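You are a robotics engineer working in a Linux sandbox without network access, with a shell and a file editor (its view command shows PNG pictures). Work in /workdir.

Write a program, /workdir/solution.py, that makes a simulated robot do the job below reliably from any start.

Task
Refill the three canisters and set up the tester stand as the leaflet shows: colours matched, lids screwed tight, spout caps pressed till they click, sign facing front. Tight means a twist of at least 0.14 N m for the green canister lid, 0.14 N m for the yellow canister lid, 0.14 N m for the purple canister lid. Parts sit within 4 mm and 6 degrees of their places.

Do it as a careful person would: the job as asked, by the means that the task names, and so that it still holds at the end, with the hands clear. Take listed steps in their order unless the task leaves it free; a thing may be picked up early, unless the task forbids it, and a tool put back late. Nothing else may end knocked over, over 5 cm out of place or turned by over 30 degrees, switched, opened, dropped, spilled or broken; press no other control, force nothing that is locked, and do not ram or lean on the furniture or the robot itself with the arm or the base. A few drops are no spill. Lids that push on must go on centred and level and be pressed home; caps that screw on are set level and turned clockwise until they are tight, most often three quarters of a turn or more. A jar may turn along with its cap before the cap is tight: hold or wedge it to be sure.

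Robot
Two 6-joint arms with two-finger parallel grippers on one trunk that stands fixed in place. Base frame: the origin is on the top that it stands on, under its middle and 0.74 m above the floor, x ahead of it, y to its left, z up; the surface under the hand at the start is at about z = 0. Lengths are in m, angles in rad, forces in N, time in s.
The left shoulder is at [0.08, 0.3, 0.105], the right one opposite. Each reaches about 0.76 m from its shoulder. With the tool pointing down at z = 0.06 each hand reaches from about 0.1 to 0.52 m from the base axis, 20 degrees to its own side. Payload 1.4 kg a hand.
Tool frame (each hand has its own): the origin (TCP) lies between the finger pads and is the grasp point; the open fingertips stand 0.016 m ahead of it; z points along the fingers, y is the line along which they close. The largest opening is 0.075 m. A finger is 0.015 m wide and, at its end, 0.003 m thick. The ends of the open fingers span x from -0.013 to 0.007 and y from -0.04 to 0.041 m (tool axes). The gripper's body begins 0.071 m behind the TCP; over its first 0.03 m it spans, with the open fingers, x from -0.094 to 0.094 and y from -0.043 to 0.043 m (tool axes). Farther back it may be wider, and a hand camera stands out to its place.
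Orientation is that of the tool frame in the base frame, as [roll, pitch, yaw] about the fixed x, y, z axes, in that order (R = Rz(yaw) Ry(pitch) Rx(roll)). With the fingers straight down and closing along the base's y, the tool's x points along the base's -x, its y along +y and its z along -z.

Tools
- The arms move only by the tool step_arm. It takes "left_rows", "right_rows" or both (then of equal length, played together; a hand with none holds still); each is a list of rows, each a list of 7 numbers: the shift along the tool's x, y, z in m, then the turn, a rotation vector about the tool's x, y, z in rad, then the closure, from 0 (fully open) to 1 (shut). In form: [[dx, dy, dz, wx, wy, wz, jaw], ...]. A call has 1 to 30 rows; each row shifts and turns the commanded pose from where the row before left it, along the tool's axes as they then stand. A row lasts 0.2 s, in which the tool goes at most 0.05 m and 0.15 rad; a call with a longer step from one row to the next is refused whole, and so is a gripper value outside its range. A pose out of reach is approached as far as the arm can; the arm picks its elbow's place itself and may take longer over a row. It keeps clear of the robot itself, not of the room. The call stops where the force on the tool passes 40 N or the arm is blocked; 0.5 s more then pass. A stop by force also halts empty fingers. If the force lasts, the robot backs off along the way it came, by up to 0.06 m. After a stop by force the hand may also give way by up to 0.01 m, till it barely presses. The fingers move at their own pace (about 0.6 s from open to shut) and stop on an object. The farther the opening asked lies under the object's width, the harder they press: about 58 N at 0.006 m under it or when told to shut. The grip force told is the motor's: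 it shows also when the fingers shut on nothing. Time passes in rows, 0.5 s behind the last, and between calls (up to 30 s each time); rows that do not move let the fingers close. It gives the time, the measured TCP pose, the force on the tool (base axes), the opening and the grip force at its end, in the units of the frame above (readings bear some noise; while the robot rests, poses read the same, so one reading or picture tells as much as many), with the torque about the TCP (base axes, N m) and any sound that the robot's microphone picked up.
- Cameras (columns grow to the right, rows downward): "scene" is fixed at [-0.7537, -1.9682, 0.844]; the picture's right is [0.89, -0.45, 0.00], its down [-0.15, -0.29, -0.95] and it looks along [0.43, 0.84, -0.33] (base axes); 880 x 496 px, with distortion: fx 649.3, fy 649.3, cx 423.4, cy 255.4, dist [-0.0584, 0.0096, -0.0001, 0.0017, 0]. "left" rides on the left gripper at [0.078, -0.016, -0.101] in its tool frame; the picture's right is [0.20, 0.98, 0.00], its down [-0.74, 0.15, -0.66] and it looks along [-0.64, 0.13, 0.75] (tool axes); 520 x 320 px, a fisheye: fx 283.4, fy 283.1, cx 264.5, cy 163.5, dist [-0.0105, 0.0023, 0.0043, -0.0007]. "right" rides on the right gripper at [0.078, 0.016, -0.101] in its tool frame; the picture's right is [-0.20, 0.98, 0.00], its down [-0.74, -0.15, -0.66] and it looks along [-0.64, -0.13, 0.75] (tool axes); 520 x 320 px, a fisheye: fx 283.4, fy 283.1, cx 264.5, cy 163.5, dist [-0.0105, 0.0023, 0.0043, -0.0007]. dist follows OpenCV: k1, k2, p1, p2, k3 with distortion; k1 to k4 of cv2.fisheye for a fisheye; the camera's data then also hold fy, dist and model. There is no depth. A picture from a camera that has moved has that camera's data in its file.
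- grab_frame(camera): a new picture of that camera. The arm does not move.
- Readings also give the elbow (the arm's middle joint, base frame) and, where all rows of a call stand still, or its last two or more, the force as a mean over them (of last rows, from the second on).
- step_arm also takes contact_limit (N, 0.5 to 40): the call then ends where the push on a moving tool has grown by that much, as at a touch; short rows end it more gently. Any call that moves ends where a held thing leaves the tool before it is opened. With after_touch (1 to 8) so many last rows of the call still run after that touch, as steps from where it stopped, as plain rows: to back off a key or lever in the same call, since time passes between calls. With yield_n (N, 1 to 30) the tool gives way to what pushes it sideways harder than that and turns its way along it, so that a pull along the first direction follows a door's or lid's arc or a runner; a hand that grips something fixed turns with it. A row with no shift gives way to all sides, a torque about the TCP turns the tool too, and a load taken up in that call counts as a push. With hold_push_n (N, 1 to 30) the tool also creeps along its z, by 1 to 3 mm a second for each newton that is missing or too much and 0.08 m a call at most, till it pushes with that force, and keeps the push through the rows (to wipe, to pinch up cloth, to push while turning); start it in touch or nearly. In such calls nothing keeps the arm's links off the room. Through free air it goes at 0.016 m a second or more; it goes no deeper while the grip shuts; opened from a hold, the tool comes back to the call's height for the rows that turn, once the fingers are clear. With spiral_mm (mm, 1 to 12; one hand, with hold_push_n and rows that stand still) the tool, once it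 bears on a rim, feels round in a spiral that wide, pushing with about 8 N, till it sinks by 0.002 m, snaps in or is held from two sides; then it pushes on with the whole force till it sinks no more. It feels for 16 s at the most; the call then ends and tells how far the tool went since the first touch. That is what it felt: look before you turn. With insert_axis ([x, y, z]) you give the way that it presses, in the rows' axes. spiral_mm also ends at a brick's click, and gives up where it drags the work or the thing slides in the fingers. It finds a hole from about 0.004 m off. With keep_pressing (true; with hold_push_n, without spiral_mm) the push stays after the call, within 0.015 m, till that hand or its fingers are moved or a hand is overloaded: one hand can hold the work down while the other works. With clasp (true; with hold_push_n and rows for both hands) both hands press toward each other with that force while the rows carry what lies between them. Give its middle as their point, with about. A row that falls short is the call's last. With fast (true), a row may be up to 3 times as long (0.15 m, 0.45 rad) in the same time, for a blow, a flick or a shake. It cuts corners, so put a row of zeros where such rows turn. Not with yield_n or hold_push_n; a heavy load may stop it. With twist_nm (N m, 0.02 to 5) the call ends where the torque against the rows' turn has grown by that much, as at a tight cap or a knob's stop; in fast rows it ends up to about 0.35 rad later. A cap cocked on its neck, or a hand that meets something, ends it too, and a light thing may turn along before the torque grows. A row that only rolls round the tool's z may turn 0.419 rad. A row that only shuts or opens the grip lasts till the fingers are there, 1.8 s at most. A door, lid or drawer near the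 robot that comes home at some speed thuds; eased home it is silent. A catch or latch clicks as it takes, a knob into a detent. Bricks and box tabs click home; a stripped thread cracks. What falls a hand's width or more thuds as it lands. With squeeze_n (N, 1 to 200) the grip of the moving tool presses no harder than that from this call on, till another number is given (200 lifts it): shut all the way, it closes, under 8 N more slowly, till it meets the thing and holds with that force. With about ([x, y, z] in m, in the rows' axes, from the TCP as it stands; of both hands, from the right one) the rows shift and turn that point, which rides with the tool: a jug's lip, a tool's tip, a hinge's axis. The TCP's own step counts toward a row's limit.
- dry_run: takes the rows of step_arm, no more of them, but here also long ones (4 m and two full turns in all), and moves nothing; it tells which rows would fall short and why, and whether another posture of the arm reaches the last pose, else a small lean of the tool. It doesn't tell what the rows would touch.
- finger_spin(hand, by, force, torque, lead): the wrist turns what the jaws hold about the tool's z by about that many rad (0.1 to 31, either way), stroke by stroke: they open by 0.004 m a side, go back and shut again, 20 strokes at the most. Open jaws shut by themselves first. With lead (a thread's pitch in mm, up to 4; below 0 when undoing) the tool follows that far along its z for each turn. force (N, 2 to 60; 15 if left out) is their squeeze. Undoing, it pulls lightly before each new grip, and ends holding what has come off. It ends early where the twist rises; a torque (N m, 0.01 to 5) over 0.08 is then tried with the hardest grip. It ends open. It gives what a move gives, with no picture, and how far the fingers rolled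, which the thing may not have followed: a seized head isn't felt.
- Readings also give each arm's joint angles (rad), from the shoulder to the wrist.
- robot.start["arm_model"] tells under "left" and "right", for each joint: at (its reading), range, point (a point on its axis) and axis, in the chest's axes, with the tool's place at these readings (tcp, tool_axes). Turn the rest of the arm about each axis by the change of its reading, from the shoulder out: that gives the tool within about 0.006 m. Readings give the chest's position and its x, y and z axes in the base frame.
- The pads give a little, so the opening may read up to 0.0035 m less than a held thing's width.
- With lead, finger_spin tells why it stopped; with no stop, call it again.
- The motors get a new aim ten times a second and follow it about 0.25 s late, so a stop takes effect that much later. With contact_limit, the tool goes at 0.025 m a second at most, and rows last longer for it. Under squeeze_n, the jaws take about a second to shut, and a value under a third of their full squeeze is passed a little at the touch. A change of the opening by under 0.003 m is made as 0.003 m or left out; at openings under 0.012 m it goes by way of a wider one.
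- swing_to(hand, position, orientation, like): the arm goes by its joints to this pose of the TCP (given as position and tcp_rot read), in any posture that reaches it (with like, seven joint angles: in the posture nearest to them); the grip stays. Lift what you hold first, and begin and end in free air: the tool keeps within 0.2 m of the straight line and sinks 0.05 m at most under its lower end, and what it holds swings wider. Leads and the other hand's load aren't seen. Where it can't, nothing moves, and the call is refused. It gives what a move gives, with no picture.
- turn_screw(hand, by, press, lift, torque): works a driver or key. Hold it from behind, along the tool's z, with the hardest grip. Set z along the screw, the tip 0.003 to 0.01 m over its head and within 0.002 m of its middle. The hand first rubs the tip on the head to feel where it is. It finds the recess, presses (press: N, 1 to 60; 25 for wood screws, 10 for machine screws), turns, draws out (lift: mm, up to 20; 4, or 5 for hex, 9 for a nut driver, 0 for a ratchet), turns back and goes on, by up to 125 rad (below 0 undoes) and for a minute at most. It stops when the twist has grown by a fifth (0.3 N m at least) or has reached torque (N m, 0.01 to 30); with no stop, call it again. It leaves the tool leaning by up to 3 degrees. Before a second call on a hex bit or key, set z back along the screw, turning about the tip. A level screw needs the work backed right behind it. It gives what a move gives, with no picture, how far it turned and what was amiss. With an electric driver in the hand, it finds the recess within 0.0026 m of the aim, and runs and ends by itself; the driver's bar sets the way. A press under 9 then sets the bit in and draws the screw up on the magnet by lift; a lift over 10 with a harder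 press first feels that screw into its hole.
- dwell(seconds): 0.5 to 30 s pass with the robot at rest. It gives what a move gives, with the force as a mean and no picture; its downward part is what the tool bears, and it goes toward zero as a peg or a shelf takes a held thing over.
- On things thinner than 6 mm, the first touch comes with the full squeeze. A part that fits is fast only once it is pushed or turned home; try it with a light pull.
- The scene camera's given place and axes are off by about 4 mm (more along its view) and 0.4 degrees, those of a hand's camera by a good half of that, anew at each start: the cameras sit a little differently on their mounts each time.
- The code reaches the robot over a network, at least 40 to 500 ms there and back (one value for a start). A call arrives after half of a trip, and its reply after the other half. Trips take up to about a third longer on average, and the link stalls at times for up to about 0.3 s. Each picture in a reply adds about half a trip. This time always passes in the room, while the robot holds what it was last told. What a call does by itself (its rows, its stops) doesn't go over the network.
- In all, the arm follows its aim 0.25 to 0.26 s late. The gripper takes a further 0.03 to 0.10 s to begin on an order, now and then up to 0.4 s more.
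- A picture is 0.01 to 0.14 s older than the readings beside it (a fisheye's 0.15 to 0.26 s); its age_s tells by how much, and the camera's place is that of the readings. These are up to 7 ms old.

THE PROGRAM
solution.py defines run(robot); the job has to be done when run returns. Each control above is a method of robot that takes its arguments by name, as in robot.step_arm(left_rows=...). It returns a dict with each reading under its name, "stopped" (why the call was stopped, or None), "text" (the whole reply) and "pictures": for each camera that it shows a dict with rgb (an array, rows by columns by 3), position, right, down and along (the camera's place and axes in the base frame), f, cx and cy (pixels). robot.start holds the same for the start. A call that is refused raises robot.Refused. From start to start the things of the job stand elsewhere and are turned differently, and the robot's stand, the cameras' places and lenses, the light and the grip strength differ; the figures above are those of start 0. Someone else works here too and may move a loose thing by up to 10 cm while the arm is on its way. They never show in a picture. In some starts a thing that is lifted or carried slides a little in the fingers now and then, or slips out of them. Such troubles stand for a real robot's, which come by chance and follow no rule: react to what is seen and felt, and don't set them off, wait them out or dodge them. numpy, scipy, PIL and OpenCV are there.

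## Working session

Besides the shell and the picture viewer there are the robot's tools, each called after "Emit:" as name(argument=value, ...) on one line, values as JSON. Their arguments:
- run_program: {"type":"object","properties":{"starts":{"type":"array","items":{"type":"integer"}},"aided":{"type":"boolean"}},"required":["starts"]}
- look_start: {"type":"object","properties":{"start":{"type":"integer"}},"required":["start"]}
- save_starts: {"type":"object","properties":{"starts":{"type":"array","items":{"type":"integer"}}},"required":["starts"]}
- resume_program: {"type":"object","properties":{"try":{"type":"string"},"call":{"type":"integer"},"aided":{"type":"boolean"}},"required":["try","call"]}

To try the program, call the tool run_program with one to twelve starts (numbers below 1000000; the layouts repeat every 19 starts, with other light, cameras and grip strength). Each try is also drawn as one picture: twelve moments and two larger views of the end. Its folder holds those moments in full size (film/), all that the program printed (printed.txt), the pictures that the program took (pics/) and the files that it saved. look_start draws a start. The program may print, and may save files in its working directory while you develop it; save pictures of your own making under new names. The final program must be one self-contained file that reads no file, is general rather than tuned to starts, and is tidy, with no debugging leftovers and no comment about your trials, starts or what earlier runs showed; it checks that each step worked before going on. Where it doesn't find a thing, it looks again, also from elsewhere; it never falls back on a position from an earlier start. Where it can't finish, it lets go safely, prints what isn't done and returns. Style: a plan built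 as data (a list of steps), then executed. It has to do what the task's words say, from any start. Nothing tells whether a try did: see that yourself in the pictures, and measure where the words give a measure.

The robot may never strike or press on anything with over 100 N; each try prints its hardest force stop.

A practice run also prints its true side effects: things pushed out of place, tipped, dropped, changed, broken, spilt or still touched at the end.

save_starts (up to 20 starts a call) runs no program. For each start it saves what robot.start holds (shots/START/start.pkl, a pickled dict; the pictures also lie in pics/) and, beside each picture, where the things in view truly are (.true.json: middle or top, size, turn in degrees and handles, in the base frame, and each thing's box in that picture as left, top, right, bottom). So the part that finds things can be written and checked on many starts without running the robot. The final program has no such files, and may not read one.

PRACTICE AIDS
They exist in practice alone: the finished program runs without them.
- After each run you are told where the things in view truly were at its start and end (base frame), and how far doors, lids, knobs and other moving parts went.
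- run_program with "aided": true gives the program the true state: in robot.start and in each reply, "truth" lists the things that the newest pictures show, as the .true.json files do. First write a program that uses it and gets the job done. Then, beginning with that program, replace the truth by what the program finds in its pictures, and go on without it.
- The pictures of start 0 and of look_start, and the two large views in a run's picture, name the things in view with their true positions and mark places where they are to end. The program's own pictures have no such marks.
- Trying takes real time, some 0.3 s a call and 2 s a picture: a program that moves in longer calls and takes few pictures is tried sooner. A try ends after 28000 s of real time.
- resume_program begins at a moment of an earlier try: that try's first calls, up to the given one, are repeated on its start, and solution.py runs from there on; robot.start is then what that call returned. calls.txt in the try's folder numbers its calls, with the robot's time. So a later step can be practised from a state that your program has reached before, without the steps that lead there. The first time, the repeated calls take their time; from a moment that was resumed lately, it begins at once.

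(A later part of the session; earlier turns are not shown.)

```bash
cd /workdir/dev; cat src/3_vision.py
```

```text
# ---------------------------------------------------------------- pictures

Outline = namedtuple("Outline", "points pixels normals shades")
Fit = namedtuple("Fit", "twist information evidence share count")
# How many pixels away edges are sought in each round of a fit. None first shifts the outline as a whole.
WIDE, NARROW = (None, 6, 4, 2.5, 2), (2.5, 2)


class Picture:
    """A hand camera's picture, with a map of each shade and of what the robot itself hides."""

    def __init__(self, data, arm, arms):
        self.data = data
        self.links = np.vstack([balls for each in arms for balls in each.link_balls(each.joints)])
        self.links[:, :3] = apply(inverse(arm.camera), self.links[:, :3])
        self.image = cv2.GaussianBlur(data["rgb"].astype(np.float32), (0, 0), 0.6)
        self.size = np.array(self.image.shape[1::-1])
        self.blocked = np.zeros(self.size[::-1], bool)
        logs = np.log(self.image + 12)
        tint = logs[..., 1] - (logs[..., 0] + logs[..., 2]) / 2
        bench = (tint > 0.08) & (tint < 0.25)
        if bench.mean() > 0.03:
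            logs += np.log([122, 147, 133], dtype=np.float32) - np.median(logs[bench], axis=0)
        red, green, blue = logs.transpose(2, 0, 1)
        self.shades = {
            "green": np.minimum(green - red - 0.19, green - blue - 0.1) / 0.22,
            "yellow": (np.minimum(red, green) - blue - 3 * np.maximum(0, red - green - 0.3)) / 0.4,
            "purple": np.minimum(blue - green, 2.5 * (red - green + 0.12)) / 0.25,
            "red": (red - green - 0.15 - 1.5 * np.maximum(0, np.abs(green - blue) - 0.15)) / 0.25,
            "light": 3 * (red - 4.6) - 8 * np.minimum(np.abs(green - red), 0.2), "dark": 3 * (4.9 - green), "any": np.ones_like(red)}
        self.bench = (np.abs(green - red - 0.186) < 0.07) & (np.abs(green - blue - 0.1) < 0.06) & (green > 4.3)
        if not arm.mount_checked and arm.gap > OPEN_GAP - 0.001:
            self.check_mount(arm)
        self.blocked = self.finger_mask(arm)

    def project(self, points):
        data = self.data
        radius = np.hypot(points[..., 0], points[..., 1]) + 1e-12
        angle = np.arctan2(radius, points[..., 2])
        scale = angle * np.polyval([*data["dist"][::-1], 1], angle ** 2) / radius
        return points[..., :2] * scale[..., None] * [data["f"], data["fy"]] + [data["cx"], data["cy"]]

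    def rays(self, pixels):
        data = self.data
        flat = (pixels - np.array([data["cx"], data["cy"]])) / [data["f"], data["fy"]]
        bent = np.linalg.norm(flat, axis=1) + 1e-12
        angle = bent / np.polyval([*data["dist"][::-1], 1], bent ** 2)
        return np.c_[flat * (np.sin(angle) / bent)[:, None], np.cos(angle)]

    def check_mount(self, arm):
        """Correct the camera's place on the hand by where it sees the open fingers."""
        fit = self.fit(Part("fingers"), inverse(arm.mount), np.diag(np.repeat([0.0025, 0.003], 3) ** 2), [])
        if fit and fit.share > 0.85:
            arm.mount, arm.mount_checked = inverse(twist_pose(fit.twist)) @ arm.mount, True

    def finger_mask(self, arm):
        mask = np.zeros(self.size[::-1], np.uint8)
        for side in (-1, 1):
            sections = self.project(apply(inverse(arm.mount), finger_points(arm.gap, side))).reshape(-1, 4, 2)
            for pair in zip(sections, sections[1:]):
                cv2.fillConvexPoly(mask, cv2.convexHull(np.vstack(pair).astype(np.int32)), 1)
        mask[int(0.84 * self.size[1]):] = 1
        return cv2.dilate(mask, cv2.getStructuringElement(cv2.MORPH_ELLIPSE, (9, 9))) > 0

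    def shows(self, pixels):
        inside = ((pixels > 3) & (pixels < self.size - 4)).all(1)
        inside[inside] = ~self.blocked[pixels[inside, 1].astype(int), pixels[inside, 0].astype(int)]
        return inside

    def shade_at(self, shades, pixels):
        """Each row of pixels read in its own shade's map."""
        pixels = pixels.astype(np.float32)
        values = np.zeros(pixels.shape[:2], np.float32)
        for shade in set(shades):
            rows = shades == shade
            values[rows] = cv2.remap(self.shades[shade], pixels[rows], None, cv2.INTER_LINEAR, borderMode=cv2.BORDER_REPLICATE)
        return values

    def outline(self, part, view, others):
        """The part's visible edges if it stood at the pose `view` in the camera frame."""
        eye = inverse(view)[:3, 3]
        pieces = [sample_edge(edge, eye) for edge in part.shape.edges]
        points, along, inward = (np.vstack(column) for column in zip(*pieces))
        shades = np.repeat([part.colour if e.shade == "own" else e.shade for e in part.shape.edges], [len(p[0]) for p in pieces])
        seen = apply(view, points)
        pixels = self.project(seen)
        along, inward = (self.project(apply(view, points + 1e-4 * way)) - pixels for way in (along, inward))
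        normals = along[:, ::-1] * [1, -1] / (np.linalg.norm(along, axis=1)[:, None] + 1e-12)
        breadth = (normals * inward).sum(1) * np.linalg.norm(seen, axis=1) / (1e-4 * self.data["f"])
        keep = self.shows(pixels) & (np.abs(breadth) > 0.12)
        nearest = np.clip(seen @ self.links[:, :3].T / (seen ** 2).sum(1)[:, None], 0, 1)[..., None] * seen[:, None]
        keep &= (np.linalg.norm(nearest - self.links[:, :3], axis=2) > self.links[:, 3]).all(1)
        for solid in part.shape.solids:
            keep[keep] = ~hides(solid, eye, points[keep], -0.0005)
        for other, other_view in others:
            into = inverse(other_view)
            for solid in other.shape.solids:
                keep[keep] = ~hides(solid, into[:3, 3], apply(into, seen[keep]), 0.002)
        return Outline(points[keep], pixels[keep], -np.sign(breadth[keep])[:, None] * normals[keep], shades[keep])

    def best_shift(self, outline, reach):
        """The shift in the picture that lays the outline best on its shades."""
        pixels, normals, shades = (column[::1 + len(outline.pixels) // 150] for column in outline[1:])
        steps = np.linspace(-reach, reach, 2 * min(int(reach / 1.5) + 1, 15) + 1)
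        shifts = np.array(list(itertools.product(steps, steps)))
        inner, outer = (np.clip(self.shade_at(shades, (pixels + way * normals)[:, None] + shifts), 0.2, 1.2) for way in (-1.8, 2.2))
        weights = np.where(np.isin(shades, ("light", "dark")), 0.5, 1)
        return shifts[np.argmax(weights @ (inner - outer) * (1 - 0.1 * (shifts ** 2).sum(1) / reach ** 2))]

    def find_edges(self, outline, reach):
        """How far along its normal each point's edge lies, and whether one was found."""
        offsets = np.arange(-reach - 2, reach + 2.01, 0.5)
        pixels = (outline.pixels[:, None] + offsets[:, None] * outline.normals[:, None]).astype(np.float32)
        profile = cv2.remap(self.image, pixels, None, cv2.INTER_CUBIC, borderMode=cv2.BORDER_REPLICATE)
        profile[outline.shades == "red"] @= np.array([[1, 0, 0], [-1, 0, 0], [0, 0, 0]], np.float32)
        slope = np.linalg.norm(profile[:, 5:-3] - profile[:, 3:-5], axis=2)
        shade = self.shade_at(outline.shades, pixels)
        inner, outer = shade[:, :-8], shade[:, 8:]
        fitting = np.where(np.isin(outline.shades, ("light", "dark"))[:, None], inner > outer + 0.15, inner > 0.7)
        peak = np.pad((slope[:, 1:-1] >= slope[:, :-2]) & (slope[:, 1:-1] > slope[:, 2:]), ((0, 0), (1, 1)))
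        offsets = offsets[4:-4]
        merit = (fitting & peak & (slope > 5)) * np.minimum(slope, 25) * np.exp(-0.5 * (offsets / (0.6 * reach)) ** 2)
        rows, best = np.arange(len(merit)), np.clip(merit.argmax(1), 1, len(offsets) - 2)
        before, top, after = (slope[rows, best + i] for i in (-1, 0, 1))
        fine = np.clip(0.5 * (before - after) / np.minimum(before - 2 * top + after, -1e-6), -0.5, 0.5)
        return offsets[best] + 0.5 * fine, merit[rows, best] > 0

    def pixel_rates(self, points, view):
        """How the points' pixels move with a twist of the part."""
        pixels = self.project(apply(view, points))
        moves = [np.eye(3)[i] for i in range(3)] + [np.cross(np.eye(3)[i], points) for i in range(3)]
        return np.stack([(self.project(apply(view, points + 1e-5 * move)) - pixels) / 1e-5 for move in moves], -1)

    def fit(self, part, view, spread, others, reaches=WIDE):
        """Fit the part's outline, starting from `view` with that covariance. None if out of sight."""
        prior, twist = np.linalg.inv(spread), np.zeros(6)
        grain = max(1.0, 0.2 / length(apply(view, UP * part.shape.colour_z)))
        for reach in reaches:
            now = view @ twist_pose(twist)
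            outline = self.outline(part, now, others)
            if len(outline.points) < 16:
                return None
            rates = self.pixel_rates(outline.points, now)
            if reach is None:
                doubt = np.sqrt(np.einsum("nai,ij,naj->na", rates, spread, rates).max(1).mean())
                misses = outline.normals @ self.best_shift(outline, np.clip(3 * doubt, 4, 45))
                found, scales, noise = np.ones(len(misses), bool), [100], 10.0
            else:
                misses, found = self.find_edges(outline, np.round(reach * grain))
                scales, noise = grain * np.maximum(reach * 0.6 ** np.arange(5), 0.5), grain
            rates = np.einsum("na,nai->ni", outline.normals, rates)
            misses = misses + rates @ twist
            for scale in scales:
                weights = found / (1 + ((misses - rates @ twist) / scale) ** 2) / noise ** 2
                information, evidence = (rates.T * weights) @ rates, rates.T @ (weights * misses)
                twist = np.linalg.solve(information + prior, evidence)
        agree = found & (np.abs(misses - rates @ twist) < 0.8 * grain)
        return Fit(twist, information, evidence, agree.mean(), int(agree.sum()))

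    def patches(self, colour):
        """The pixels of each sizeable patch of a colour."""
        mask = ((self.shades[colour] > 0.9) & ~self.blocked).astype(np.uint8)
        count, labels, stats, _ = cv2.connectedComponentsWithStats(cv2.morphologyEx(mask, cv2.MORPH_CLOSE, np.ones((3, 3))))
        return [np.argwhere(labels == i)[:, ::-1] for i in range(1, count) if stats[i, cv2.CC_STAT_AREA] > 90]

    def covers(self, part, view, pixels):
        """The share of the pixels that the part would cover."""
        into = inverse(view)
        far = apply(into, self.rays(pixels[::1 + len(pixels) // 150]))
        return np.any([hides(solid, into[:3, 3], far, 0.002) for solid in part.shape.solids], axis=0).mean()


# ---------------------------------------------------------------- what is known of the bench

ON_BENCH = (0.03, 0.03, 0.0003, 0.001, 0.001, 0.2)
SET_DOWN = (0.002, 0.002, 0.002, 0.02, 0.02, 0.02)
IN_SLOT = (0.0004, 0.0005, 0.001, 0.005, 0.06, 0.003)
IN_HAND = (0.0015, 0.0005, 0.001, 0.01, 0.04, 0.015)
CELL = 0.01
GRID = np.stack(np.meshgrid(np.arange(0, 0.72, CELL), np.arange(-1, 1.1, CELL), [0.0], indexing="ij"), -1)[:, :, 0]
LEAFLET_X, LEAFLET_SLOPE = 0.47, 0.33
FIT_NOISE = np.diag(np.repeat([0.00025, 0.003], 3) ** 2)


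class World:
    """The parts' poses and the arms' errors, with one covariance over them all."""

    def __init__(self, arms):
        self.arms = arms
        self.stand, self.sign, self.block = Part("stand"), Part("sign", "red"), Part("block")
        self.parts = [self.stand] + [Part(k, c) for k in ("lid", "canister", "roll", "cap") for c in COLOURS] + [self.sign]
        self.sign.seat = Seat(self.stand, pose([SLOT_X, 0, PLATE_Z]), 0.06, RAIL_Z - PLATE_Z, 0)
        for colour in COLOURS:
            canister, roll, lid, cap = (self.part(kind, colour) for kind in ("canister", "roll", "lid", "cap"))
            canister.seat = Seat(self.stand, pose([0, RING_Y[colour], PLATE_Z]), 0.039, RING_Z - PLATE_Z, 0)
            roll.seat = Seat(canister, pose(UP * 0.004), 0.111, 0.096, 0.036)
            lid.seat = Seat(canister, pose(UP * 0.0915), 0.0235, 0.0085, 0)
            cap.seat = Seat(lid, pose(UP * 0.017), 0.021, 0.006, 0.001)
        size = 0
        for owner, count in [(arm, len(ERROR_SPREAD)) for arm in arms] + [(part, 6) for part in self.parts]:
            owner.states, size = slice(size, size + count), size + count
        self.covariance = np.diag(np.r_[ERROR_SPREAD, ERROR_SPREAD, np.zeros(6 * len(self.parts))] ** 2)
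        self.votes = np.zeros(GRID.shape[:2])

    def part(self, kind, colour=None):
        return next(p for p in self.parts if p.kind == kind and colour in (None, p.colour))

    def known(self):
        return [part for part in self.parts + [self.block] if part.place is not None]

    def put(self, part, place, spread, holder=None, support=None):
        """Take the part to be at this place, whatever was thought before."""
        part.place, part.holder, part.support = place, holder, support
        self.covariance[part.states, :] = self.covariance[:, part.states] = 0
        self.doubt(part, spread)

    def doubt(self, part, spread):
        """Add doubt about a part's pose, along its own axes or, while it is held, along the tool's at the pads."""
        into = adjoint(inverse(part.place) @ pose(PAD)) if part.holder else np.eye(6)
        self.covariance[part.states, part.states] += into * np.square(spread) @ into.T

    def forget(self, part):
        part.lost_at = part.position
        self.put(part, None, np.zeros(6))

    def account_for_motion(self, arm):
        """The play in a joint is drawn anew as the joint moves."""
        kept = np.exp(-np.abs(arm.joints - arm.seen_at) / 0.03 - 0.05)
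        index = np.arange(arm.states.start, arm.states.stop)[PLAY]
        arm.errors[PLAY] *= kept
        arm.seen_at = arm.joints
        self.covariance[index, :] *= kept[:, None]
        self.covariance[:, index] *= kept
        self.covariance[index, index] += PLAY_SPREAD ** 2 * (1 - kept ** 2)
        self.covariance[arm.states, arm.states] += np.diag((0.01 * ERROR_SPREAD) ** 2)

    def sensitivity(self, arm, part):
        """How the states change the part's pose as that arm's camera sees it."""
        matrix = np.zeros((6, len(self.covariance)))
        if not part.holder:
            matrix[:, arm.states] = -adjoint(inverse(part.pose)) @ arm.error_twists()
        matrix[:, part.states] = np.eye(6)
        return matrix

    def in_the_way(self, arm, part, view):
        """The other parts that may hide this one, each with its pose in the camera frame."""
        if part is self.sign and not part.handled:
            self.block.place = shifted(part.pose, -UP * BLOCK_SLOT_Z)
        into, result = inverse(arm.camera), []
        sight = apply(view, UP * part.shape.height / 2)
        for other in self.known():
            other_view = into @ other.pose
            middle = apply(other_view, UP * other.shape.height / 2)
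            aside = length(middle - sight * np.clip(middle @ sight / (sight @ sight), 0, 1))
            if other is not part and aside < sum(0.16 if p.kind == "stand" else 0.08 for p in (part, other)):
                result.append((other, other_view))
        return result

    def try_fit(self, arm, picture, part):
        view = inverse(arm.camera) @ part.pose
        if length(view[:3, 3]) > 0.62:
            return None
        matrix = self.sensitivity(arm, part)
        spread = matrix @ self.covariance @ matrix.T + FIT_NOISE
        others = self.in_the_way(arm, part, view)
        fits = [picture.fit(part, view, 2 * spread, others, reaches) for reaches in [WIDE] + [NARROW] * bool(part.holder)]
        rated = [(fit, fit.twist @ np.linalg.solve(spread, fit.twist)) for fit in fits if fit]
        fit, surprise = max(rated, key=lambda pair: pair[0].share - 0.01 * pair[1], default=(None, 0))
        return fit if surprise < 40 else None

    def update(self, arm, part, fit):
        matrix = self.sensitivity(arm, part)
        cross = self.covariance @ matrix.T
        gain = cross @ np.linalg.inv(np.eye(6) + fit.information @ (matrix @ cross + FIT_NOISE))
        change = gain @ fit.evidence
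        self.covariance -= gain @ fit.information @ cross.T
        self.covariance = (self.covariance + self.covariance.T) / 2
        for each in self.arms:
            each.errors += change[each.states]
        for each in self.parts:
            if each.place is not None:
                each.place = each.place @ twist_pose(change[each.states])

    def observe(self, arm, picture):
        """Learn from a picture. Returns the parts that it shows where they were expected, or newly."""
        self.account_for_motion(arm)
        self.map_bench(arm, picture)
        seen = []
        for part in self.parts:
            if part.place is not None and part.holder in (None, arm) and not part.hidden:
                fit = self.try_fit(arm, picture, part)
                if fit and fit.share > 0.5 and fit.count >= 16:
                    self.update(arm, part, fit)
                    seen.append(part)
        seen += self.find_seated(arm, picture)
        seen += self.discover(arm, picture, seen)
        if self.sign in seen and not self.sign.holder and not self.sign.support:
            self.block.place = shifted(self.sign.pose, -UP * BLOCK_SLOT_Z)
            self.read_sign(arm, picture)
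        return seen

    def map_bench(self, arm, picture):
        """Vote on which cells of the grid are bare bench."""
        camera = arm.camera
        cells = np.linalg.norm(GRID - camera[:3, 3], axis=2) < 1.7 * camera[2, 3]
        pixels = picture.project(apply(inverse(camera), GRID[cells]))
        shown = picture.shows(pixels)
        cells[cells] = shown
        self.votes[cells] += picture.bench[tuple(pixels[shown, ::-1].T.astype(int))] - 0.4

    def guesses(self, arm, picture, part, colour, patch):
        """Where the part might stand if this patch of colour belongs to it."""
        camera = arm.camera
        rays = picture.rays(patch) @ camera[:3, :3].T
        if rays[:, 2].max() > -0.25:
            return []
        spots = camera[:3, 3] + rays * ((part.shape.colour_z - camera[2, 3]) / rays[:, 2:])
        middle = spots.mean(0) * [1, 1, 0]
        if not 0.02 < middle[0] < 0.66 or np.ptp(spots, axis=0).max() > (0.22 if part.kind != "cap" else 0.07):
            return []
        if part.place is None and middle[0] < LEAFLET_X:
            part.lost_at = middle
        if part.kind == "stand":
            return [pose(middle, turn(UP * yaw)) @ pose([0, -RING_Y[colour], 0]) for yaw in (0, -0.2, 0.2)]
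        if part.kind == "sign":
            (x, y), sides, angle = cv2.minAreaRect(spots[:, :2].astype(np.float32))
            yaw = (np.radians(angle) + np.pi / 2 * (sides[0] > sides[1]) + np.pi / 2) % np.pi - np.pi / 2
            return [pose([x, y, BLOCK_SLOT_Z], turn(UP * yaw))] if max(sides) > 0.125 else []
        if part.shape.height > 0.05:
            towards = (camera[:3, 3] - middle) * [1, 1, 0]
            middle -= 0.3 * part.shape.width * towards / length(towards)
        return [pose(middle)]

    def discover(self, arm, picture, seen):
        """Explain patches of colour by loose parts that were not found where expected."""
        found = []
        for colour in COLOURS + ("red",):
            for patch in picture.patches(colour):
                into = inverse(arm.camera)
                shown = [p for p in self.known() if p in seen + found or p.holder or p.support or p is self.stand]
                if any(picture.covers(p, into @ p.pose, patch) > 0.5 for p in shown if p.colour in (colour, None)):
                    continue
                options = [p for p in self.parts if p not in shown and (p.colour == colour or p is self.stand and colour in COLOURS)]
                trials = [self.try_guess(arm, picture, part, guess, patch)
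                          for part in options for guess in self.guesses(arm, picture, part, colour, patch)]
                trials = [trial for trial in trials if trial]
                if trials:
                    _, part, guess, fit = max(trials, key=lambda trial: trial[0])
                    self.put(part, guess, ON_BENCH)
                    self.update(arm, part, fit)
                    found.append(part)
        return found

    def find_seated(self, arm, picture):
        """Lost parts that the picture shows at their seats."""
        found = []
        for part in self.parts:
            if part.place is None and part.handled and part.kind in ("canister", "lid", "sign"):
                if self.refit(arm, picture, part, [part.seat.pose()], SET_DOWN):
                    part.support = part.seat.support if part.seat.has_taken(part) else None
                    found.append(part)
        return found

    def try_place(self, arm, picture, part, place, spread):
        """How the part would fit the picture if it were at that place."""
        kept = part.place, self.covariance.copy()
        self.put(part, place, spread, part.holder, part.support)
        fit = self.try_fit(arm, picture, part)
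        part.place, self.covariance = kept
        return fit

    def try_guess(self, arm, picture, part, guess, patch):
        fit = self.try_place(arm, picture, part, guess, ON_BENCH)
        if fit and fit.share > 0.5:
            guess = guess @ twist_pose(fit.twist * [1, 1, 0, 0, 0, part.kind in ("stand", "sign")])
            fit = self.try_place(arm, picture, part, guess, ON_BENCH)
        if fit and fit.share > (0.7 if part.place is None else 0.78) and fit.count >= (250 if part is self.stand else 32):
            cover = picture.covers(part, inverse(arm.camera) @ guess @ twist_pose(fit.twist), patch)
            if cover > 0.9:
                return fit.share * cover, part, guess, fit
        return None

    def refit(self, arm, picture, part, places, spread):
        """Take the part to be at whichever of these places fits the picture best. Returns whether any does."""
        trials = [(self.try_place(arm, picture, part, place, spread), place) for place in places]
        trials = [(fit, place) for fit, place in trials if fit and fit.share > 0.6 and fit.count >= 24]
        if trials:
            fit, place = max(trials, key=lambda trial: trial[0].share)
            self.put(part, place, spread, part.holder, part.support)
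            self.update(arm, part, fit)
        return bool(trials)

    def refit_load(self, arm, picture):
        """Find the held part again after it has slid or swung between the pads."""
        slides = itertools.product((0, -0.004, 0.004), (0, 0.004, 0.008, 0.012, -0.004), (0, -0.1, 0.1, -0.2, 0.2))
        places = [shifted(turned(arm.load.place, [0, swing, 0], PAD), [x, 0, z]) for x, z, swing in slides]
        return self.refit(arm, picture, arm.load, places, IN_HAND)

    def is_capped(self, arm, picture, lid):
        """Whether the lid's own colour covers the dark hole of its spout."""
        hole = [[x, y, lid.shape.height] for x, y in itertools.product(np.linspace(-0.005, 0.005, 5), repeat=2)]
        pixels = picture.project(apply(inverse(arm.camera) @ lid.pose, hole))
        return (picture.shade_at(np.array([lid.colour]), pixels[None]) > 0.7).mean() > 0.9

    def read_sign(self, arm, picture):
        """The back of the sign is plain red: turn its frame round if the front looks so, or the back does not."""
        view = inverse(arm.camera) @ self.sign.pose
        eye = inverse(view)[:3, 3]
        pixels = picture.project(apply(view, list(itertools.product([0], np.linspace(-0.06, 0.06, 13), (0.02, 0.027, 0.034)))))
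        if abs(eye[0]) > 0.3 * length(eye) and picture.shows(pixels).all():
            plain = (picture.shade_at(np.array(["red"]), pixels[None]) > 0.8).mean() > 0.7
            if plain != (eye[0] > 0):
                self.put(self.sign, self.sign.pose @ pose(axes=turn(UP * np.pi)), (0.002, 0.002, 0.0003, 0.01, 0.01, 0.02))
```

```bash
cd /workdir/dev; cat src/4_plan.py; cat harness.py; cat full.py; cat fin.py; cat tr.sh
```

```text
# ---------------------------------------------------------------- where the arms can go

# How a part is held: the pads' height over its base, the gaps to come and to leave with, the
# squeeze, and what it costs to lean the hand.
Grip = namedtuple("Grip", "height coming leaving squeeze lean_cost")
GRIPS = {"canister": Grip(0.075, 0.075, 0.067, 18, 1.5), "roll": Grip(0.075, 0.072, 0.058, 14, 1.5),
         "lid": Grip(0.0095, 0.075, 0.075, 20, 4), "cap": Grip(0.0105, 0.055, 0.047, 14, 4),
         "sign": Grip(0.043, 0.04, 0.017, 40, 20)}
# A way to take or leave a part: the tool's pose there, how far above that it hovers first, and the gap.
Reach = namedtuple("Reach", "cost arm tool hover gap")
LEANS = np.radians([0, 10, -10, 20, -20, 30, -30, 38])
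HEADINGS = np.radians(np.arange(-180, 180, 15))
TUCKED = np.array([0, -0.45, 1.35, 1.1, np.pi / 2, 0])
POLE = Tube(0, 0, 0.05, 0, 0.8)
NO_WAY, RELAY_COST = 1000.0, 6.0


def hover_over(part):
    """How far above its grip the hand passes over a part."""
    return part.shape.height + 0.035 - GRIPS[part.kind].height


def grips_on(part, place, lean):
    """Tool poses with this lean that hold the part when it is at this place."""
    point = apply(place, UP * GRIPS[part.kind].height)
    headings = HEADINGS
    if part.kind == "sign":
        headings = np.arctan2(place[1, 1], place[0, 1]) + np.array([0, np.pi])
    return [pose(point, tool_axes(heading, lean)) @ pose(-PAD) for heading in headings]


def presses_on(part, lean):
    """Tool poses with this lean that set the lowest edge of the shut fingertips on the middle of the part's top."""
    top, edge = apply(part.pose, UP * part.shape.height), np.array([0.007 * np.sign(lean), 0, FINGER[0][0]])
    return [pose(top, tool_axes(heading, lean)) @ pose(-edge) for heading in HEADINGS]


class Planner:
    """Chooses grips and routes that keep clear of all that is known."""

    def __init__(self, world):
        self.world = world
        self.tried = []

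    def room(self, balls):
        """The distances from the bench, the left wall, the leaflet's side of the bench and the pole."""
        bare = self.world.votes > 0
        ys = GRID[0, :, 1]
        wall = max(ys[bare.sum(0) > 15].max(initial=0) - 0.03, 0.42)
        depth = bare[GRID[:, 0, 0] >= LEAFLET_X].sum(0)
        front = LEAFLET_X + CELL * np.maximum(minimum_filter1d(depth, 5) - 1.5, 0)
        x, y, z, radius = balls.T
        ahead = np.minimum(np.interp(y, ys, front) + LEAFLET_SLOPE * z, 0.73) - x
        ahead = np.where(x < 0.7, np.maximum(ahead, z - 0.28), ahead)
        return [(distance - radius).min() for distance in (z, wall - y, ahead, distance_to(POLE, balls[:, :3]))]

    def clearances(self, arm, postures, gap, load=None, ignore=()):
        """How near the arm comes to each thing in these postures. `load` is a part and its place in the hand."""
        hand = arm.hand_balls(gap)
        if load:
            points = apply(load[1], np.vstack([surface_points(solid) for solid in load[0].shape.solids]))
            hand = np.vstack([hand, np.c_[points, np.zeros(len(points))]])
        balls, own = [], []
        for joints in postures:
            near, far = arm.link_balls(joints)
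            moved = np.c_[apply(arm.true_tool(joints), hand[:, :3]), hand[:, 3]]
            own.append(gap_between(moved, near))
            balls += [moved, far, near[2:]]
        balls = np.vstack(balls)
        result = self.room(balls) + [min(own)]
        for part in self.world.known():
            if part not in ignore and not part.holder:
                local = apply(inverse(part.pose), balls[:, :3])
                result += [(distance_to(solid, local) - balls[:, 3]).min() for solid in part.shape.solids]
        for other in self.world.arms:
            if other is not arm and other not in ignore:
                result.append(gap_between(balls, other.body_balls()) - 0.015)
        return np.array(result)

    def route(self, arm, goal):
        """Joint waypoints to the goal by way of raised postures, short and with room to spare."""
        start, load = arm.joints, arm.load and (arm.load, arm.load.place)
        at_ends = self.clearances(arm, [start, goal], arm.gap, load)
        ways = [(joint_path([start, *corners, goal]), corners) for corners in itertools.product(raised(arm, start), raised(arm, goal))]
        best_cost, best = NO_WAY, None
        for path, corners in sorted(ways, key=lambda way: len(way[0])):
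            cost = 0.02 * len(path)
            if cost < best_cost:
                cost += crowding(self.clearances(arm, joint_path(corners), arm.gap, load), 0.03)
            if cost < best_cost:
                room = self.clearances(arm, path, arm.gap, load)
                room = room[room < at_ends - 0.003 - 0.1 * np.abs(at_ends)]
                cost += 3 * crowding(room, 0.025)
                if cost < best_cost and room.min(initial=1) > 0.005:
                    best_cost, best = cost, path[1:]
        if best is None:
            raise NoRoute(f"no clear route for the {arm.side} arm")
        return best

    def best_reach(self, arm, tools, hover, gap, load=None, ignore=(), strict=True):
        """The tool pose, of these, that is easiest on the joints, has most room and is unlike those tried before."""
        options, ignore = [], [*ignore, *self.world.arms]
        for tool in tools:
            postures = [arm.solve(shifted(tool, UP * share * hover), 0.07 * strict) for share in (0, 1)]
            if postures[0] is not None and postures[1] is not None:
                repeats = sum(length((tool - old)[:3] * [1, 1, 1, 20]) < 0.7 for old in self.tried)
                options.append((max(arm.strain(joints) for joints in postures) + repeats, postures, tool))
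        best = Reach(NO_WAY, arm, None, hover, gap)
        for strain, (low, high), tool in sorted(options, key=lambda option: option[0]):
            if strain >= best.cost:
                break
            room = np.minimum(self.clearances(arm, [low, (low + high) / 2], gap, ignore=ignore),
                              self.clearances(arm, [high], gap, load, ignore))
            cost = strain + 3 * crowding(room[1:], 0.02)
            if room.min() > (0 if strict else -0.004) and cost < best.cost:
                best = best._replace(cost=cost, tool=tool)
        return best

    def to_take(self, arm, part, place, lean):
        return self.best_reach(arm, grips_on(part, place, lean), hover_over(part), GRIPS[part.kind].coming, ignore=[part])

    def to_leave(self, arm, part, held, seat, strict=True):
        """How to bring a part that is held so to its seat."""
        yaws = [0] if part.kind == "sign" else HEADINGS
        tools = [seat.release() @ pose(axes=turn(UP * yaw)) @ inverse(held) for yaw in yaws]
        ignore = [part, seat.support] if part.kind == "cap" else [part]
        return self.best_reach(arm, tools, seat.entry - seat.released, GRIPS[part.kind].leaving, (part, held), ignore, strict)

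    def to_touch(self, part, tools_for, hover, gap):
        """Either arm's way to one of the poses that `tools_for` gives, with the least lean that will do."""
        for lean in LEANS:
            reaches = [self.best_reach(arm, tools_for(lean), hover, gap, ignore=[part]) for arm in self.world.arms]
            best = min(reaches, key=lambda reach: reach.cost)
            if best.tool is not None:
                return best
        raise Trouble(f"no room to get at the {part.name}")

    def transfer(self, part, place, seat, arms):
        """The cheapest way for one arm to take the part at that place, counting the way to leave it."""
        best = Reach(NO_WAY, None, None, 0, 0)
        for lean, arm in itertools.product(LEANS, arms):
            cost = abs(lean) * GRIPS[part.kind].lean_cost
            if cost < best.cost:
                take = self.to_take(arm, part, place, lean)
                if cost + take.cost < best.cost:
                    cost += take.cost + self.to_leave(arm, part, inverse(take.tool) @ place, seat).cost
                    best = min(best, take._replace(cost=cost), key=lambda reach: reach.cost)
        return best

    def free_spots(self, part):
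        """Seats on bare bench between the arms, the roomiest first."""
        room = cv2.distanceTransform(binary_closing(self.world.votes > 0).astype(np.uint8), cv2.DIST_L2, 5) * CELL
        for other in self.world.known():
            if other is not part:
                local = apply(inverse(other.pose), GRID + UP * 0.01)
                room = np.min([room] + [distance_to(solid, local) for solid in other.shape.solids], axis=0)
        merit = np.minimum(room, 0.1) - 0.15 * np.linalg.norm(GRID - [0.28, 0, 0], axis=2) - (room < 0.055)
        spots = []
        while len(spots) < 6 and merit.max() > -0.5:
            spot = GRID[np.unravel_index(merit.argmax(), merit.shape)]
            merit[np.linalg.norm(GRID - spot, axis=2) < 0.07] = -1
            spots.append(Seat(None, pose(spot), 0.03, 0.018, 0))
        return spots

    def first_leg(self, part, seat):
        """How to take the part, and where to: its seat, or a spot where the other arm takes over."""
        arms = self.world.arms
        direct = self.transfer(part, part.pose, seat, arms)
        best = direct.cost, direct, seat
        if direct.cost > RELAY_COST and part.kind != "sign":
            for spot in self.free_spots(part):
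                second = self.transfer(part, spot.pose(), seat, arms)
                if second.cost < min(best[0], direct.cost - 2):
                    first = self.transfer(part, part.pose, spot, arms)
                    best = min(best, (max(first.cost, second.cost) + 2, first, spot), key=lambda leg: leg[0])
                if best[0] < RELAY_COST:
                    break
        if best[0] >= NO_WAY:
            raise Trouble(f"no way to bring the {part.name} to its place")
        return best[1:]

    def stroke(self, lid):
        """The arm and the tool poses that turn the lid farthest clockwise in one grip, and at which of them to come down."""
        options = []
        ignore = [part for part in self.world.parts if part.colour == lid.colour and part.kind != "cap"] + self.world.arms
        for lean, arm in itertools.product(LEANS[[0, 1, 3]], self.world.arms):
            run, entries = [], []
            for tool in 2 * grips_on(lid, pose(lid.position), lean)[::-1]:
                joints = arm.solve(tool, 0.06)
                if joints is None or self.clearances(arm, [joints], OPEN_GAP, ignore=ignore).min() < 0.004:
                    run, entries = [], []
                    continue
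                if arm.solve(shifted(tool, UP * hover_over(lid)), 0.04) is not None:
                    entries = entries + [len(run)]
                run = run + [tool]
                if entries and len(run) > 6:
                    options.append((len(run) - 15 * lean, arm, run, entries[0]))
        if not options:
            raise Trouble(f"no room to turn the {lid.name}")
        return max(options, key=lambda option: option[0])[1:]


def crowding(clearances, wanted):
    return (np.clip(1 - clearances / wanted, 0, None) ** 2).sum()


def gap_between(first, second):
    return (cdist(first[:, :3], second[:, :3]) - first[:, 3:] - second[:, 3]).min()


def raised(arm, joints):
    """This posture, and others with the hand straight above it or the arm tucked up."""
    above = [arm.solve(shifted(arm.true_tool(joints), UP * rise)) for rise in (0.04, 0.08, 0.13)]
    tucked = [joints + share * (TUCKED - joints) * [0, 1, 1, 1, 1, 0] for share in (0, 0.2, 0.45, 1)]
    return tucked + [posture for posture in above if posture is not None]


def joint_path(corners):
    path = [corners[0]]
    for corner in corners[1:]:
        count = int(np.ceil(length((corner - path[-1]) * [1.3, 1.3, 1.2, 0.8, 0.7, 0.7]) / 0.1))
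        path += list(np.linspace(path[-1], corner, count + 1)[1:])
    return path


import sys,os,pickle,time,traceback,shutil,glob,inspect
from dbg import *
S.Link.__getstate__=lambda s:{**s.__dict__,'robot':None,'reading':{k:v for k,v in s.reading.items() if k!='pictures'}}
KLOG=[];N=[0];LOG=[];TRUTH={}
def caller():
    return '/'.join(f.function for f in inspect.stack()[2:9][::-1] if f.filename.endswith('sol.py') and f.function not in('call','play','wrap'))[-22:]
_call=S.Link.call
def call(self,name,**kw):
    N[0]+=1
    r=_call(self,name,**kw)
    if 'truth' in r: TRUTH.clear();TRUTH.update({t['name']:t for t in r['truth']})
    LOG.append((N[0],name,kw,{k:v for k,v in r.items() if k!='pictures'},None))
    if name!='grab_frame':
        for a in JOB[0].arms:
            if kw.get('hand')==a.side or a.side+'_rows' in kw or name=='dwell':
                if not r['stopped']: KLOG.append((N[0],a.side,a.joints,a.solve(a.base_error()@a.aim@S.twist_pose(a.errors[S.TOOL]),-1),a.errors.copy(),a.read('contact_force'),a.read('wrist_torque'),a.chain(a.joints)))
                o={k:(np.round(v,3).tolist() if isinstance(v,list) else v) for k,v in kw.items() if not k.endswith('_rows') and k!='hand'}
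                extra=' '.join(l for l in r['text'].split('\n') if not l.startswith(('left_','right_','chest','time','left joints','right joints')))
                print(f"#{N[0]} {caller()} {name if name!='step_arm' else len(kw[a.side+'_rows'])} {o or ''} {a.side[0]} p{np.round(a.tool[:3,3]*1e3,1)} F{np.round(a.read('contact_force'),0)} M{a.read('wrist_torque')} g{a.gap*1e3:.1f}/{a.read('grip_force')} {extra[:260]}".replace('  ',' '))
    return r
S.Link.call=call
_obs=S.World.observe;FOCUS=[None];JOB=[None]
def observe(self,arm,pic):
    os.makedirs('snap',exist_ok=True);pickle.dump((self,arm,pic.data,dict(TRUTH)),open(f'snap/{N[0]:04d}.pkl','wb'))
    c0=arm.camera;seen=_obs(self,arm,pic);D=S.inverse(c0)@arm.camera
    os.makedirs('ov',exist_ok=True);cv2.imwrite(f'ov/{N[0]:04d}.jpg',draw(self,arm,pic,seen,1.5)[...,::-1])
    f=FOCUS[0];msg=''
    if f is not None and f.place is not None:
        seat=f.seat
        def rel(P):
            R=S.inverse(seat.pose())@P;return f"{np.round(R[:3,3]*1e3,1)} tilt{np.degrees(R[:2,2]).round(1)}"
        if seat.support.place is not None and S.length(seat.pose()[:2,3]-f.position[:2])<.03: msg+=' seat'+rel(f.pose)
        if f.holder: msg+=f" held{np.round(S.apply(f.place,S.UP*S.GRIPS[f.kind].height)*1e3,1)}"
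        t=TRUTH.get(tname(f))
        if t: msg+=f" true{t['centre']} tilt{t['tilt']}"
    print(f"#{N[0]} look {arm.side[0]} d{S.length(D[:3,3])*1e3:.1f}/{np.degrees(S.length(S.turn_vector(D[:3,:3]))):.2f} [{' '.join((p.colour or ' ')[0]+p.kind[:3] for p in seen)}]{msg}".replace('  ',' '))
    return seen
S.World.observe=observe
_rf=S.World.refit
def refit(self,arm,pic,part,places,spread):
    a=part.place;r=_rf(self,arm,pic,part,places,spread)
    if r and a is not None:
        D=part.place@S.inverse(a);print('   REFIT',part.name,'shift',((S.apply(D,S.PAD)-S.PAD if part.holder else part.place[:3,3]-a[:3,3])*1e3).round(1),'turn',np.degrees(S.turn_vector(D[:3,:3])).round(1))
        os.makedirs('ov',exist_ok=True);cv2.imwrite(f'ov/{N[0]:04d}.jpg',draw(self,arm,pic,[part],1.5)[...,::-1])
    else: print('   REFIT',part.name,r)
    return r
S.World.refit=refit
def save(job):
    pickle.dump((job,N[0]),open(f'ck{N[0]:04d}.pkl','wb'))
def load(robot,fn):
    job,N[0]=pickle.load(open(fn,'rb'));job.link.robot=robot;job.link.snapped=getattr(job.link,'snapped',False);job.upset=getattr(job,'upset',False);job.planner=S.Planner(job.world)
    upgrade(job.world)
    job.link.reading.update({k:v for k,v in robot.start.items() if k!='pictures'});JOB[0]=job;return job
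def new(robot):
    JOB[0]=S.Job(robot);shutil.copy('/workdir/dev/sol.py','sol_used.py');return JOB[0]
_T=S.Trouble.__init__
TR=[]
def _ti(self,*a): Exception.__init__(self,*a);print('!! TROUBLE',*a);TR.append(f'{N[0]}:{a[0][-45:]}')
S.Trouble.__init__=_ti
_att=S.Job.attempt
STOP=[True]
def attempt(self,action,*args):
    save(self);print(f'== {action.__name__} {[a.name for a in args]} after call {N[0]} t={self.link.reading["time"]:.0f}')
    FOCUS[0]=args[0] if args else None
    ok=_att(self,action,*args)
    if not ok and STOP[0]: save(self);raise RuntimeError('step failed')
    return ok
S.Job.attempt=attempt
def step(job,name,*args): job.attempt(getattr(S.Job,name),*([job.world.part(*args)] if args else []))
def rest(job,name,kind,colour):
    job.execute(S.PLAN[[(a.__name__,k,c) for a,k,c in S.PLAN].index((name,kind,colour)):])
def full(robot):
    job=new(robot);job.attempt(S.Job.survey);job.execute(S.PLAN);save(job)
def guard(f):
    def run(robot):
        out=sys.stdout;sys.stdout=open('trace.txt','w',buffering=1)
        try: f(robot);msg='ok'
        except Exception: print(traceback.format_exc()[-700:]);msg=traceback.format_exc()[-80:]
        sys.stdout=out;pickle.dump(LOG,open('log.pkl','wb'));pickle.dump(KLOG,open('klog.pkl','wb'));print(msg,N[0],TR[:6])
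    return run
def auto(robot,*runs):
    """load the checkpoint whose time matches the resumed moment"""
    for r in runs:
        for fn in sorted(glob.glob(f'/workdir/runs/{r}/ck*.pkl')):
            j=pickle.load(open(fn,'rb'))[0]
            if abs(j.link.reading['time']-robot.start['time'])<1.2 and S.length(np.array(j.link.reading['left_position'])-robot.start['left_position'])<.003:
                print('loaded',fn);return load(robot,fn)
    raise RuntimeError('no checkpoint')
import sys;sys.path.insert(0,'/workdir/dev')
from harness import *
run=guard(full)
"""final truth of aided runs: fin.py RUNPREFIX"""
from dbg import *
import sys,glob
for d in sorted(glob.glob(f'/workdir/runs/{sys.argv[1]}*')):
    L=pickle.load(open(d+'/log.pkl','rb'));T={}
    for l in L:
        for t in l[3].get('truth',[]):T[t['name']]=t
    s=T['tester sign'];print(d[-11:],len(L),'sign',s['centre'],s['yaw'],s['tilt'],'caps',[(T[f'{c} spout cap']['centre'][2]) for c in S.COLOURS],'lids',[(T[f'{c} canister lid']['centre'][2],T[f'{c} canister lid']['tilt']) for c in S.COLOURS],'rolls',[T[f'{c} banded wipes roll']['centre'][2] for c in S.COLOURS])
#!/bin/bash
# tr.sh RUN from to : compact trace
awk -v a=$2 -v b=$3 '/^#/{n=substr($1,2)+0} n>=a&&n<=b' /workdir/runs/$1/trace.txt | grep -vE "/travel|^Mishap" | sed -E 's/#([0-9]+) [a-z_\/]*\/([a-z_]+\/[a-z_]+) /#\1 \2 /; s/ M\[[^]]*\]//; s/stops so far.*N //; s/head pan[^]]*\]//' | cut -c1-${4:-160}
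```

```bash
cd /workdir; ls runs | tail -12; grep -h "^X" runs/035*/trace.txt | cut -c1-170 | head -40; cat start0/pics/000_scene.true.json 2>/dev/null | head -c 600
```

```text
026_start26
026_start27
026_start30
027_start26
028_start26
029_start27
030_start21
031_start21
032_start21
033_start21
034_start21
035_start26
X squared by 0.001 dz 0.0 0
X hover corner[ 2.4 -6.4 13.1] tip0.20 roll0.10 true[0.27, 0.33, 0.057] tilt13 F[-0. -0.  1.]
X land corner[ 0.4 -5.8  2.6] tip0.20 roll0.10 true[0.268, 0.329, 0.046] tilt12 F[ 2. -0.  2.]
X drag corner[ -1.4 -39.7  -2.3] tip0.21 roll-0.01 true[0.269, 0.363, 0.043] tilt11 F[-3.  1.  1.]
X back corner[-0.1 -0.6 -2.6] tip0.14 roll-0.00 true[0.27, 0.327, 0.038] tilt7 F[1. 1. 5.]
X result True [0.27, 0.33, 0.029] 1 est [-0.4  0.7 -0.3]
X squared by -0.002 dz 0.5 0
X drag corner[ -0.5 -36.9  -1.2] tip0.20 roll-0.00 true[0.27, 0.361, 0.042] tilt11 F[-2.  1.  0.]
X result True [0.27, 0.33, 0.029] 0 est [-0.3  0.6 -0.1]
X squared by 0.004 dz -0.1 1
X drag corner[ -0.5 -37.   -1.9] tip0.20 roll0.00 true[0.269, 0.361, 0.042] tilt11 F[-2.  1.  0.]
X result True [0.27, 0.33, 0.029] 0 est [-0.3  0.6 -0.5]
X squared by 0.002 dz 0.4 0
X drag corner[ -0.4 -39.1  -1.2] tip0.21 roll-0.00 true[0.269, 0.362, 0.042] tilt11 F[-2.  3. -0.]
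X result True [0.27, 0.33, 0.029] 0 est [-0.3  0.7 -0.3]
X squared by 0.002 dz 0.3 0
X drag corner[ -0.1 -37.4  -1.1] tip0.20 roll0.00 true[0.269, 0.362, 0.042] tilt10 F[-3.  2.  1.]
X result True [0.27, 0.33, 0.029] 0 est [-0.2  0.4 -0.2]
X squared by 0.003 dz -0.6 1
X drag corner[ -1.2 -35.9  -2.1] tip0.19 roll-0.00 true[0.269, 0.359, 0.041] tilt10 F[-0.  1. -1.]
X result True [0.27, 0.33, 0.029] 0 est [-0.4  0.4 -0.5]
```

```bash
cd /workdir; for r in 034 033; do echo $r; grep -h "^X" runs/$r*/trace.txt | cut -c1-170 | head -30; done; grep -n "" runs/034*/trace.txt | sed -n 20,50p | cut -c1-200
```

```text
034
X squared by 0.001 dz -0.3 0
X hover corner[ 1.8 -6.5 15.4] tip0.21 roll0.10 true[0.269, -0.171, 0.059] tilt13 F[ 1. -3.  0.]
X land corner[ 3.7 -7.2  9.9] tip0.21 roll0.11 true[0.27, -0.171, 0.054] tilt14 F[-1.  2. -0.]
X drag corner[ -1.1 -22.8  -2.6] tip0.16 roll0.01 true[0.269, -0.188, 0.037] tilt7 F[-1.  4.  0.]
X back corner[ 0.7 -0.5 -0.1] tip0.14 roll0.00 true[0.27, -0.167, 0.04] tilt6 F[-2.  0. -0.]
X result False [0.271, -0.17, 0.033] 1 est [ 0.4 -1.4  3.9]
X squared by -0.015 dz -1.8 1
X drag corner[ -1.5 -17.2  -3.1] tip0.14 roll0.01 true[0.27, -0.185, 0.037] tilt7 F[-1.  0.  0.]
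X result True [0.27, -0.17, 0.03] 1 est [-0.5  6.5  2.4]
X squared by -0.006 dz -2.3 2
X drag corner[ -1.1 -26.8  -6.5] tip0.17 roll0.02 true[0.269, -0.195, 0.036] tilt6 F[-1.  4. -2.]
X result False [0.271, -0.171, 0.032] 3 est [-0.2  5.6  3.9]
X squared by -0.004 dz 0.0 2
X drag corner[ -1.1 -27.   -5.6] tip0.16 roll0.01 true[0.269, -0.196, 0.036] tilt6 F[-0.  2.  0.]
X result False [0.271, -0.171, 0.033] 4 est [-0.4  2.9  5.7]
X squared by 0.003 dz -0.9 0
X drag corner[ -1.5 -26.3  -5.4] tip0.16 roll0.01 true[0.269, -0.193, 0.036] tilt6 F[-2.  4.  0.]
X result True [0.271, -0.171, 0.031] 3 est [ 0.4  2.1 11.5]
X squared by -0.024 dz -9.3 0
X drag corner[ -0.7 -26.5  -6.3] tip0.16 roll0.01 true[0.27, -0.191, 0.036] tilt6 F[-1.  2.  0.]
X result False [0.271, -0.163, 0.034] 5 est [0.1 4.3 4.6]
033
X squared by -0.002 dz -1.1 1
X hover corner[  4.6 -10.2  18.9] tip0.22 roll0.11 true[0.271, -0.174, 0.065] tilt15 F[ 1. -2.  1.]
X land corner[ 4.1 -8.7 11.7] tip0.22 roll0.11 true[0.271, -0.173, 0.058] tilt15 F[-0. -0.  2.]
X drag corner[ -2.  -27.   -3.3] tip0.15 roll0.01 true[0.269, -0.192, 0.038] tilt7 F[0. 1. 0.]
X back corner[-0.8  0.5  1.8] tip0.05 roll-0.00 true[0.27, -0.169, 0.036] tilt2 F[-1.  1. -0.]
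X result True [0.27, -0.17, 0.03] 1 est [-0.  -1.2 -0.4]
X squared by -0.004 dz 1.3 1
X drag corner[ -0.9 -28.6  -5.1] tip0.15 roll0.01 true[0.269, -0.194, 0.036] tilt6 F[-4.  5.  0.]
X result False [0.275, -0.172, 0.039] 0 est [ 4.7 -2.2 10.1]
X squared by -0.017 dz -1.1 0
X drag corner[ -1.1 -27.3  -3.8] tip0.15 roll0.01 true[0.269, -0.194, 0.037] tilt7 F[-3.  5. -1.]
X result False [0.274, -0.173, 0.039] 0 est [ 4.3 -3.2  9.4]
X squared by -0.011 dz 0.0 0
X drag corner[ -1.7 -27.5  -3.9] tip0.15 roll0.01 true[0.27, -0.194, 0.037] tilt7 F[-3.  3. -0.]
X result True [0.27, -0.171, 0.029] 1 est [0.2 0.8 0.1]
X squared by 0.002 dz 0.1 0
X drag corner[ -0.3 -32.2  -5.3] tip0.16 roll0.01 true[0.27, -0.199, 0.036] tilt5 F[-3.  5. -1.]
X result False [0.278, -0.165, 0.034] 4 est [ 7.  12.9  5.5]
X squared by -0.005 dz -2.1 3
X hover corner[ 3.8 -9.3 20.4] tip0.22 roll0.11 true[0.271, -0.176, 0.067] tilt16 F[ 0. -1.  2.]
X land corner[ 2.7 -7.4  9.7] tip0.21 roll0.10 true[0.27, -0.174, 0.055] tilt15 F[1. 1. 3.]
X drag corner[ -1.1 -31.7  -6.2] tip0.16 roll0.02 true[0.269, -0.199, 0.036] tilt6 F[-2.  3. -0.]
X back corner[-1.4 10.6  4.2] tip0.02 roll-0.00 true[0.271, -0.16, 0.036] tilt3 F[-5.  6.  2.]
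X result False [0.271, -0.166, 0.034] 4 est [0.3 6.3 5.3]
20:#536 t/place/put_down/press 1 l p[ 263.6 -169.4  63.2] F[-4. 6. 0.] M[-0.16, -0.08, 0.05] g2.1/50.0 
21:X squared by 0.001 dz -0.3 0
22:#537 t/place/put_down/press 3 l p[ 260.8 -166.  88.5] F[ 2. -4. 1.] M[0.05, 0.05, 0.05] g2.1/50.2 
23:#538 look l d0.8/0.18 [ sta ylid ycan rsig] seat[ 2.2 -4.6 36.2] tilt[-5.7 10.2] held[ 0.3 -0.1 5.5] true[0.27, -0.171, 0.064] tilt12
24:#539 ce/put_down/steer/move 1 l p[ 259.9 -162.7  83.3] F[ 3. -5. 0.] M[0.06, 0.01, 0.05] g2.1/50.3 
25:#540 ce/put_down/steer/move 1 l p[ 260.1 -163.5  82.9] F[ 1. -3. 0.] M[0.07, 0.01, 0.04] g2.1/49.8 
26:#541 look l d0.6/0.08 [ sta ylid ycan rsig] seat[-0.2 -3.9 31. ] tilt[-5.4 11.2] held[ 0.4 -0.2 5.4] true[0.268, -0.17, 0.06] tilt13
27:#542 ce/put_down/steer/move 1 l p[ 259.7 -164.8  84.8] F[ 2. -5. 1.] M[0.07, 0.03, -0.01] g2.1/50.0 
28:#543 ce/put_down/steer/move 1 l p[ 260. -164.4  82.7] F[ 1. -3. 0.] M[0.01, 0.05, 0.03] g2.1/49.6 
29:X hover corner[ 1.8 -6.5 15.4] tip0.21 roll0.10 true[0.269, -0.171, 0.059] tilt13 F[ 1. -3.  0.]
30:#545 pt/place/put_down/move 1 l p[ 261.5 -164.7  77.6] F[-1. 2. -0.] M[0.03, 0.04, 0.04] g2.1/49.4 
31:X land corner[ 3.7 -7.2  9.9] tip0.21 roll0.11 true[0.27, -0.171, 0.054] tilt14 F[-1.  2. -0.]
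32:#547 t/place/put_down/press 10 l p[ 261.8 -183.7  61.8] F[-1. 4. 0.] M[0.14, -0.06, -0.03] g2.1/50.2 
33:X drag corner[ -1.1 -22.8  -2.6] tip0.16 roll0.01 true[0.269, -0.188, 0.037] tilt7 F[-1.  4.  0.]
34:#549 t/place/put_down/press 10 l p[ 263.5 -162.2  63.4] F[-2. 0. -0.] M[-0.14, 0.07, 0.04] g2.1/50.0 
35:X back corner[ 0.7 -0.5 -0.1] tip0.14 roll0.00 true[0.27, -0.167, 0.04] tilt6 F[-2.  0. -0.]
36:#551 t/place/put_down/press 5 l p[ 262.6 -168.5  53.3] F[-3. 4. 4.] M[-0.54, 0.02, 0.03] g2.1/50.0 
37:#552 t/place/put_down/press 1 l p[ 262.6 -169.9  58.2] F[-2. 1. -0.] M[-0.13, -0.01, -0.05] g2.1/49.8 
38:#553 look l d1.5/0.17 [ sta ycan rsig] seat[ 0.4 -1.4 3.9] tilt[0.2 1.3] held[ 0.4 -0.1 5.1] true[0.271, -0.17, 0.033] tilt1
39:X result False [0.271, -0.17, 0.033] 1 est [ 0.4 -1.4  3.9]
40:#554 t/place/put_down/press 1 l p[ 264.4 -168.8  73.7] F[ 3. -4. 1.] M[0.03, -0.01, 0.0] g2.1/50.0 
41:#555 t/place/put_down/press 1 l p[ 264.4 -168.5  80.5] F[-1. 2. -0.] M[-0.01, 0.01, -0.06] g2.1/49.6 
42:#556 look l d0.6/0.04 [ sta ylid ycan rsig] seat[ 1.2 1.2 26.8] tilt[ 0.1 -0. ] held[ 0.5 -0.1 4.9] true[0.271, -0.169, 0.055] tilt2
43:#557 ce/put_down/steer/move 1 l p[ 263.7 -171.1  79.1] F[ 2. -2. 1.] M[0.05, 0.04, -0.04] g2.1/50.2 
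44:#558 ce/put_down/steer/move 1 l p[ 262.5 -168.8  72.4] F[-0. 2. -1.] M[-0.04, 0.03, -0.07] g2.1/49.9 
45:#559 pt/place/put_down/move 1 l p[ 264.5 -172.4  64.9] F[ 2. -3. 3.] M[-0.01, 0.07, -0.01] g2.1/50.3 
46:#560 t/place/put_down/press 1 l p[ 265.4 -171.9  62.8] F[-1. 1. 5.] M[-0.4, -0.09, 0.02] g2.1/49.5 
47:#561 t/place/put_down/press 1 l p[ 264.5 -172.4  64.4] F[ 2. -3. 4.] M[-0.16, 0.01, 0.02] g2.1/50.3 
48:X squared by -0.015 dz -1.8 1
49:#562 t/place/put_down/press 3 l p[ 261.3 -166.  89.9] F[ 2. -4. 2.] M[0.04, 0.05, 0.01] g2.1/49.8 
50:#563 look l d2.2/0.36 [ sta ylid ycan pcan rsig] seat[-0.6 -6.7 37.7] tilt[-5.2 10.8] held[ 1.3 -0.1 6.2] true[0.267, -0.172, 0.066] tilt11
```

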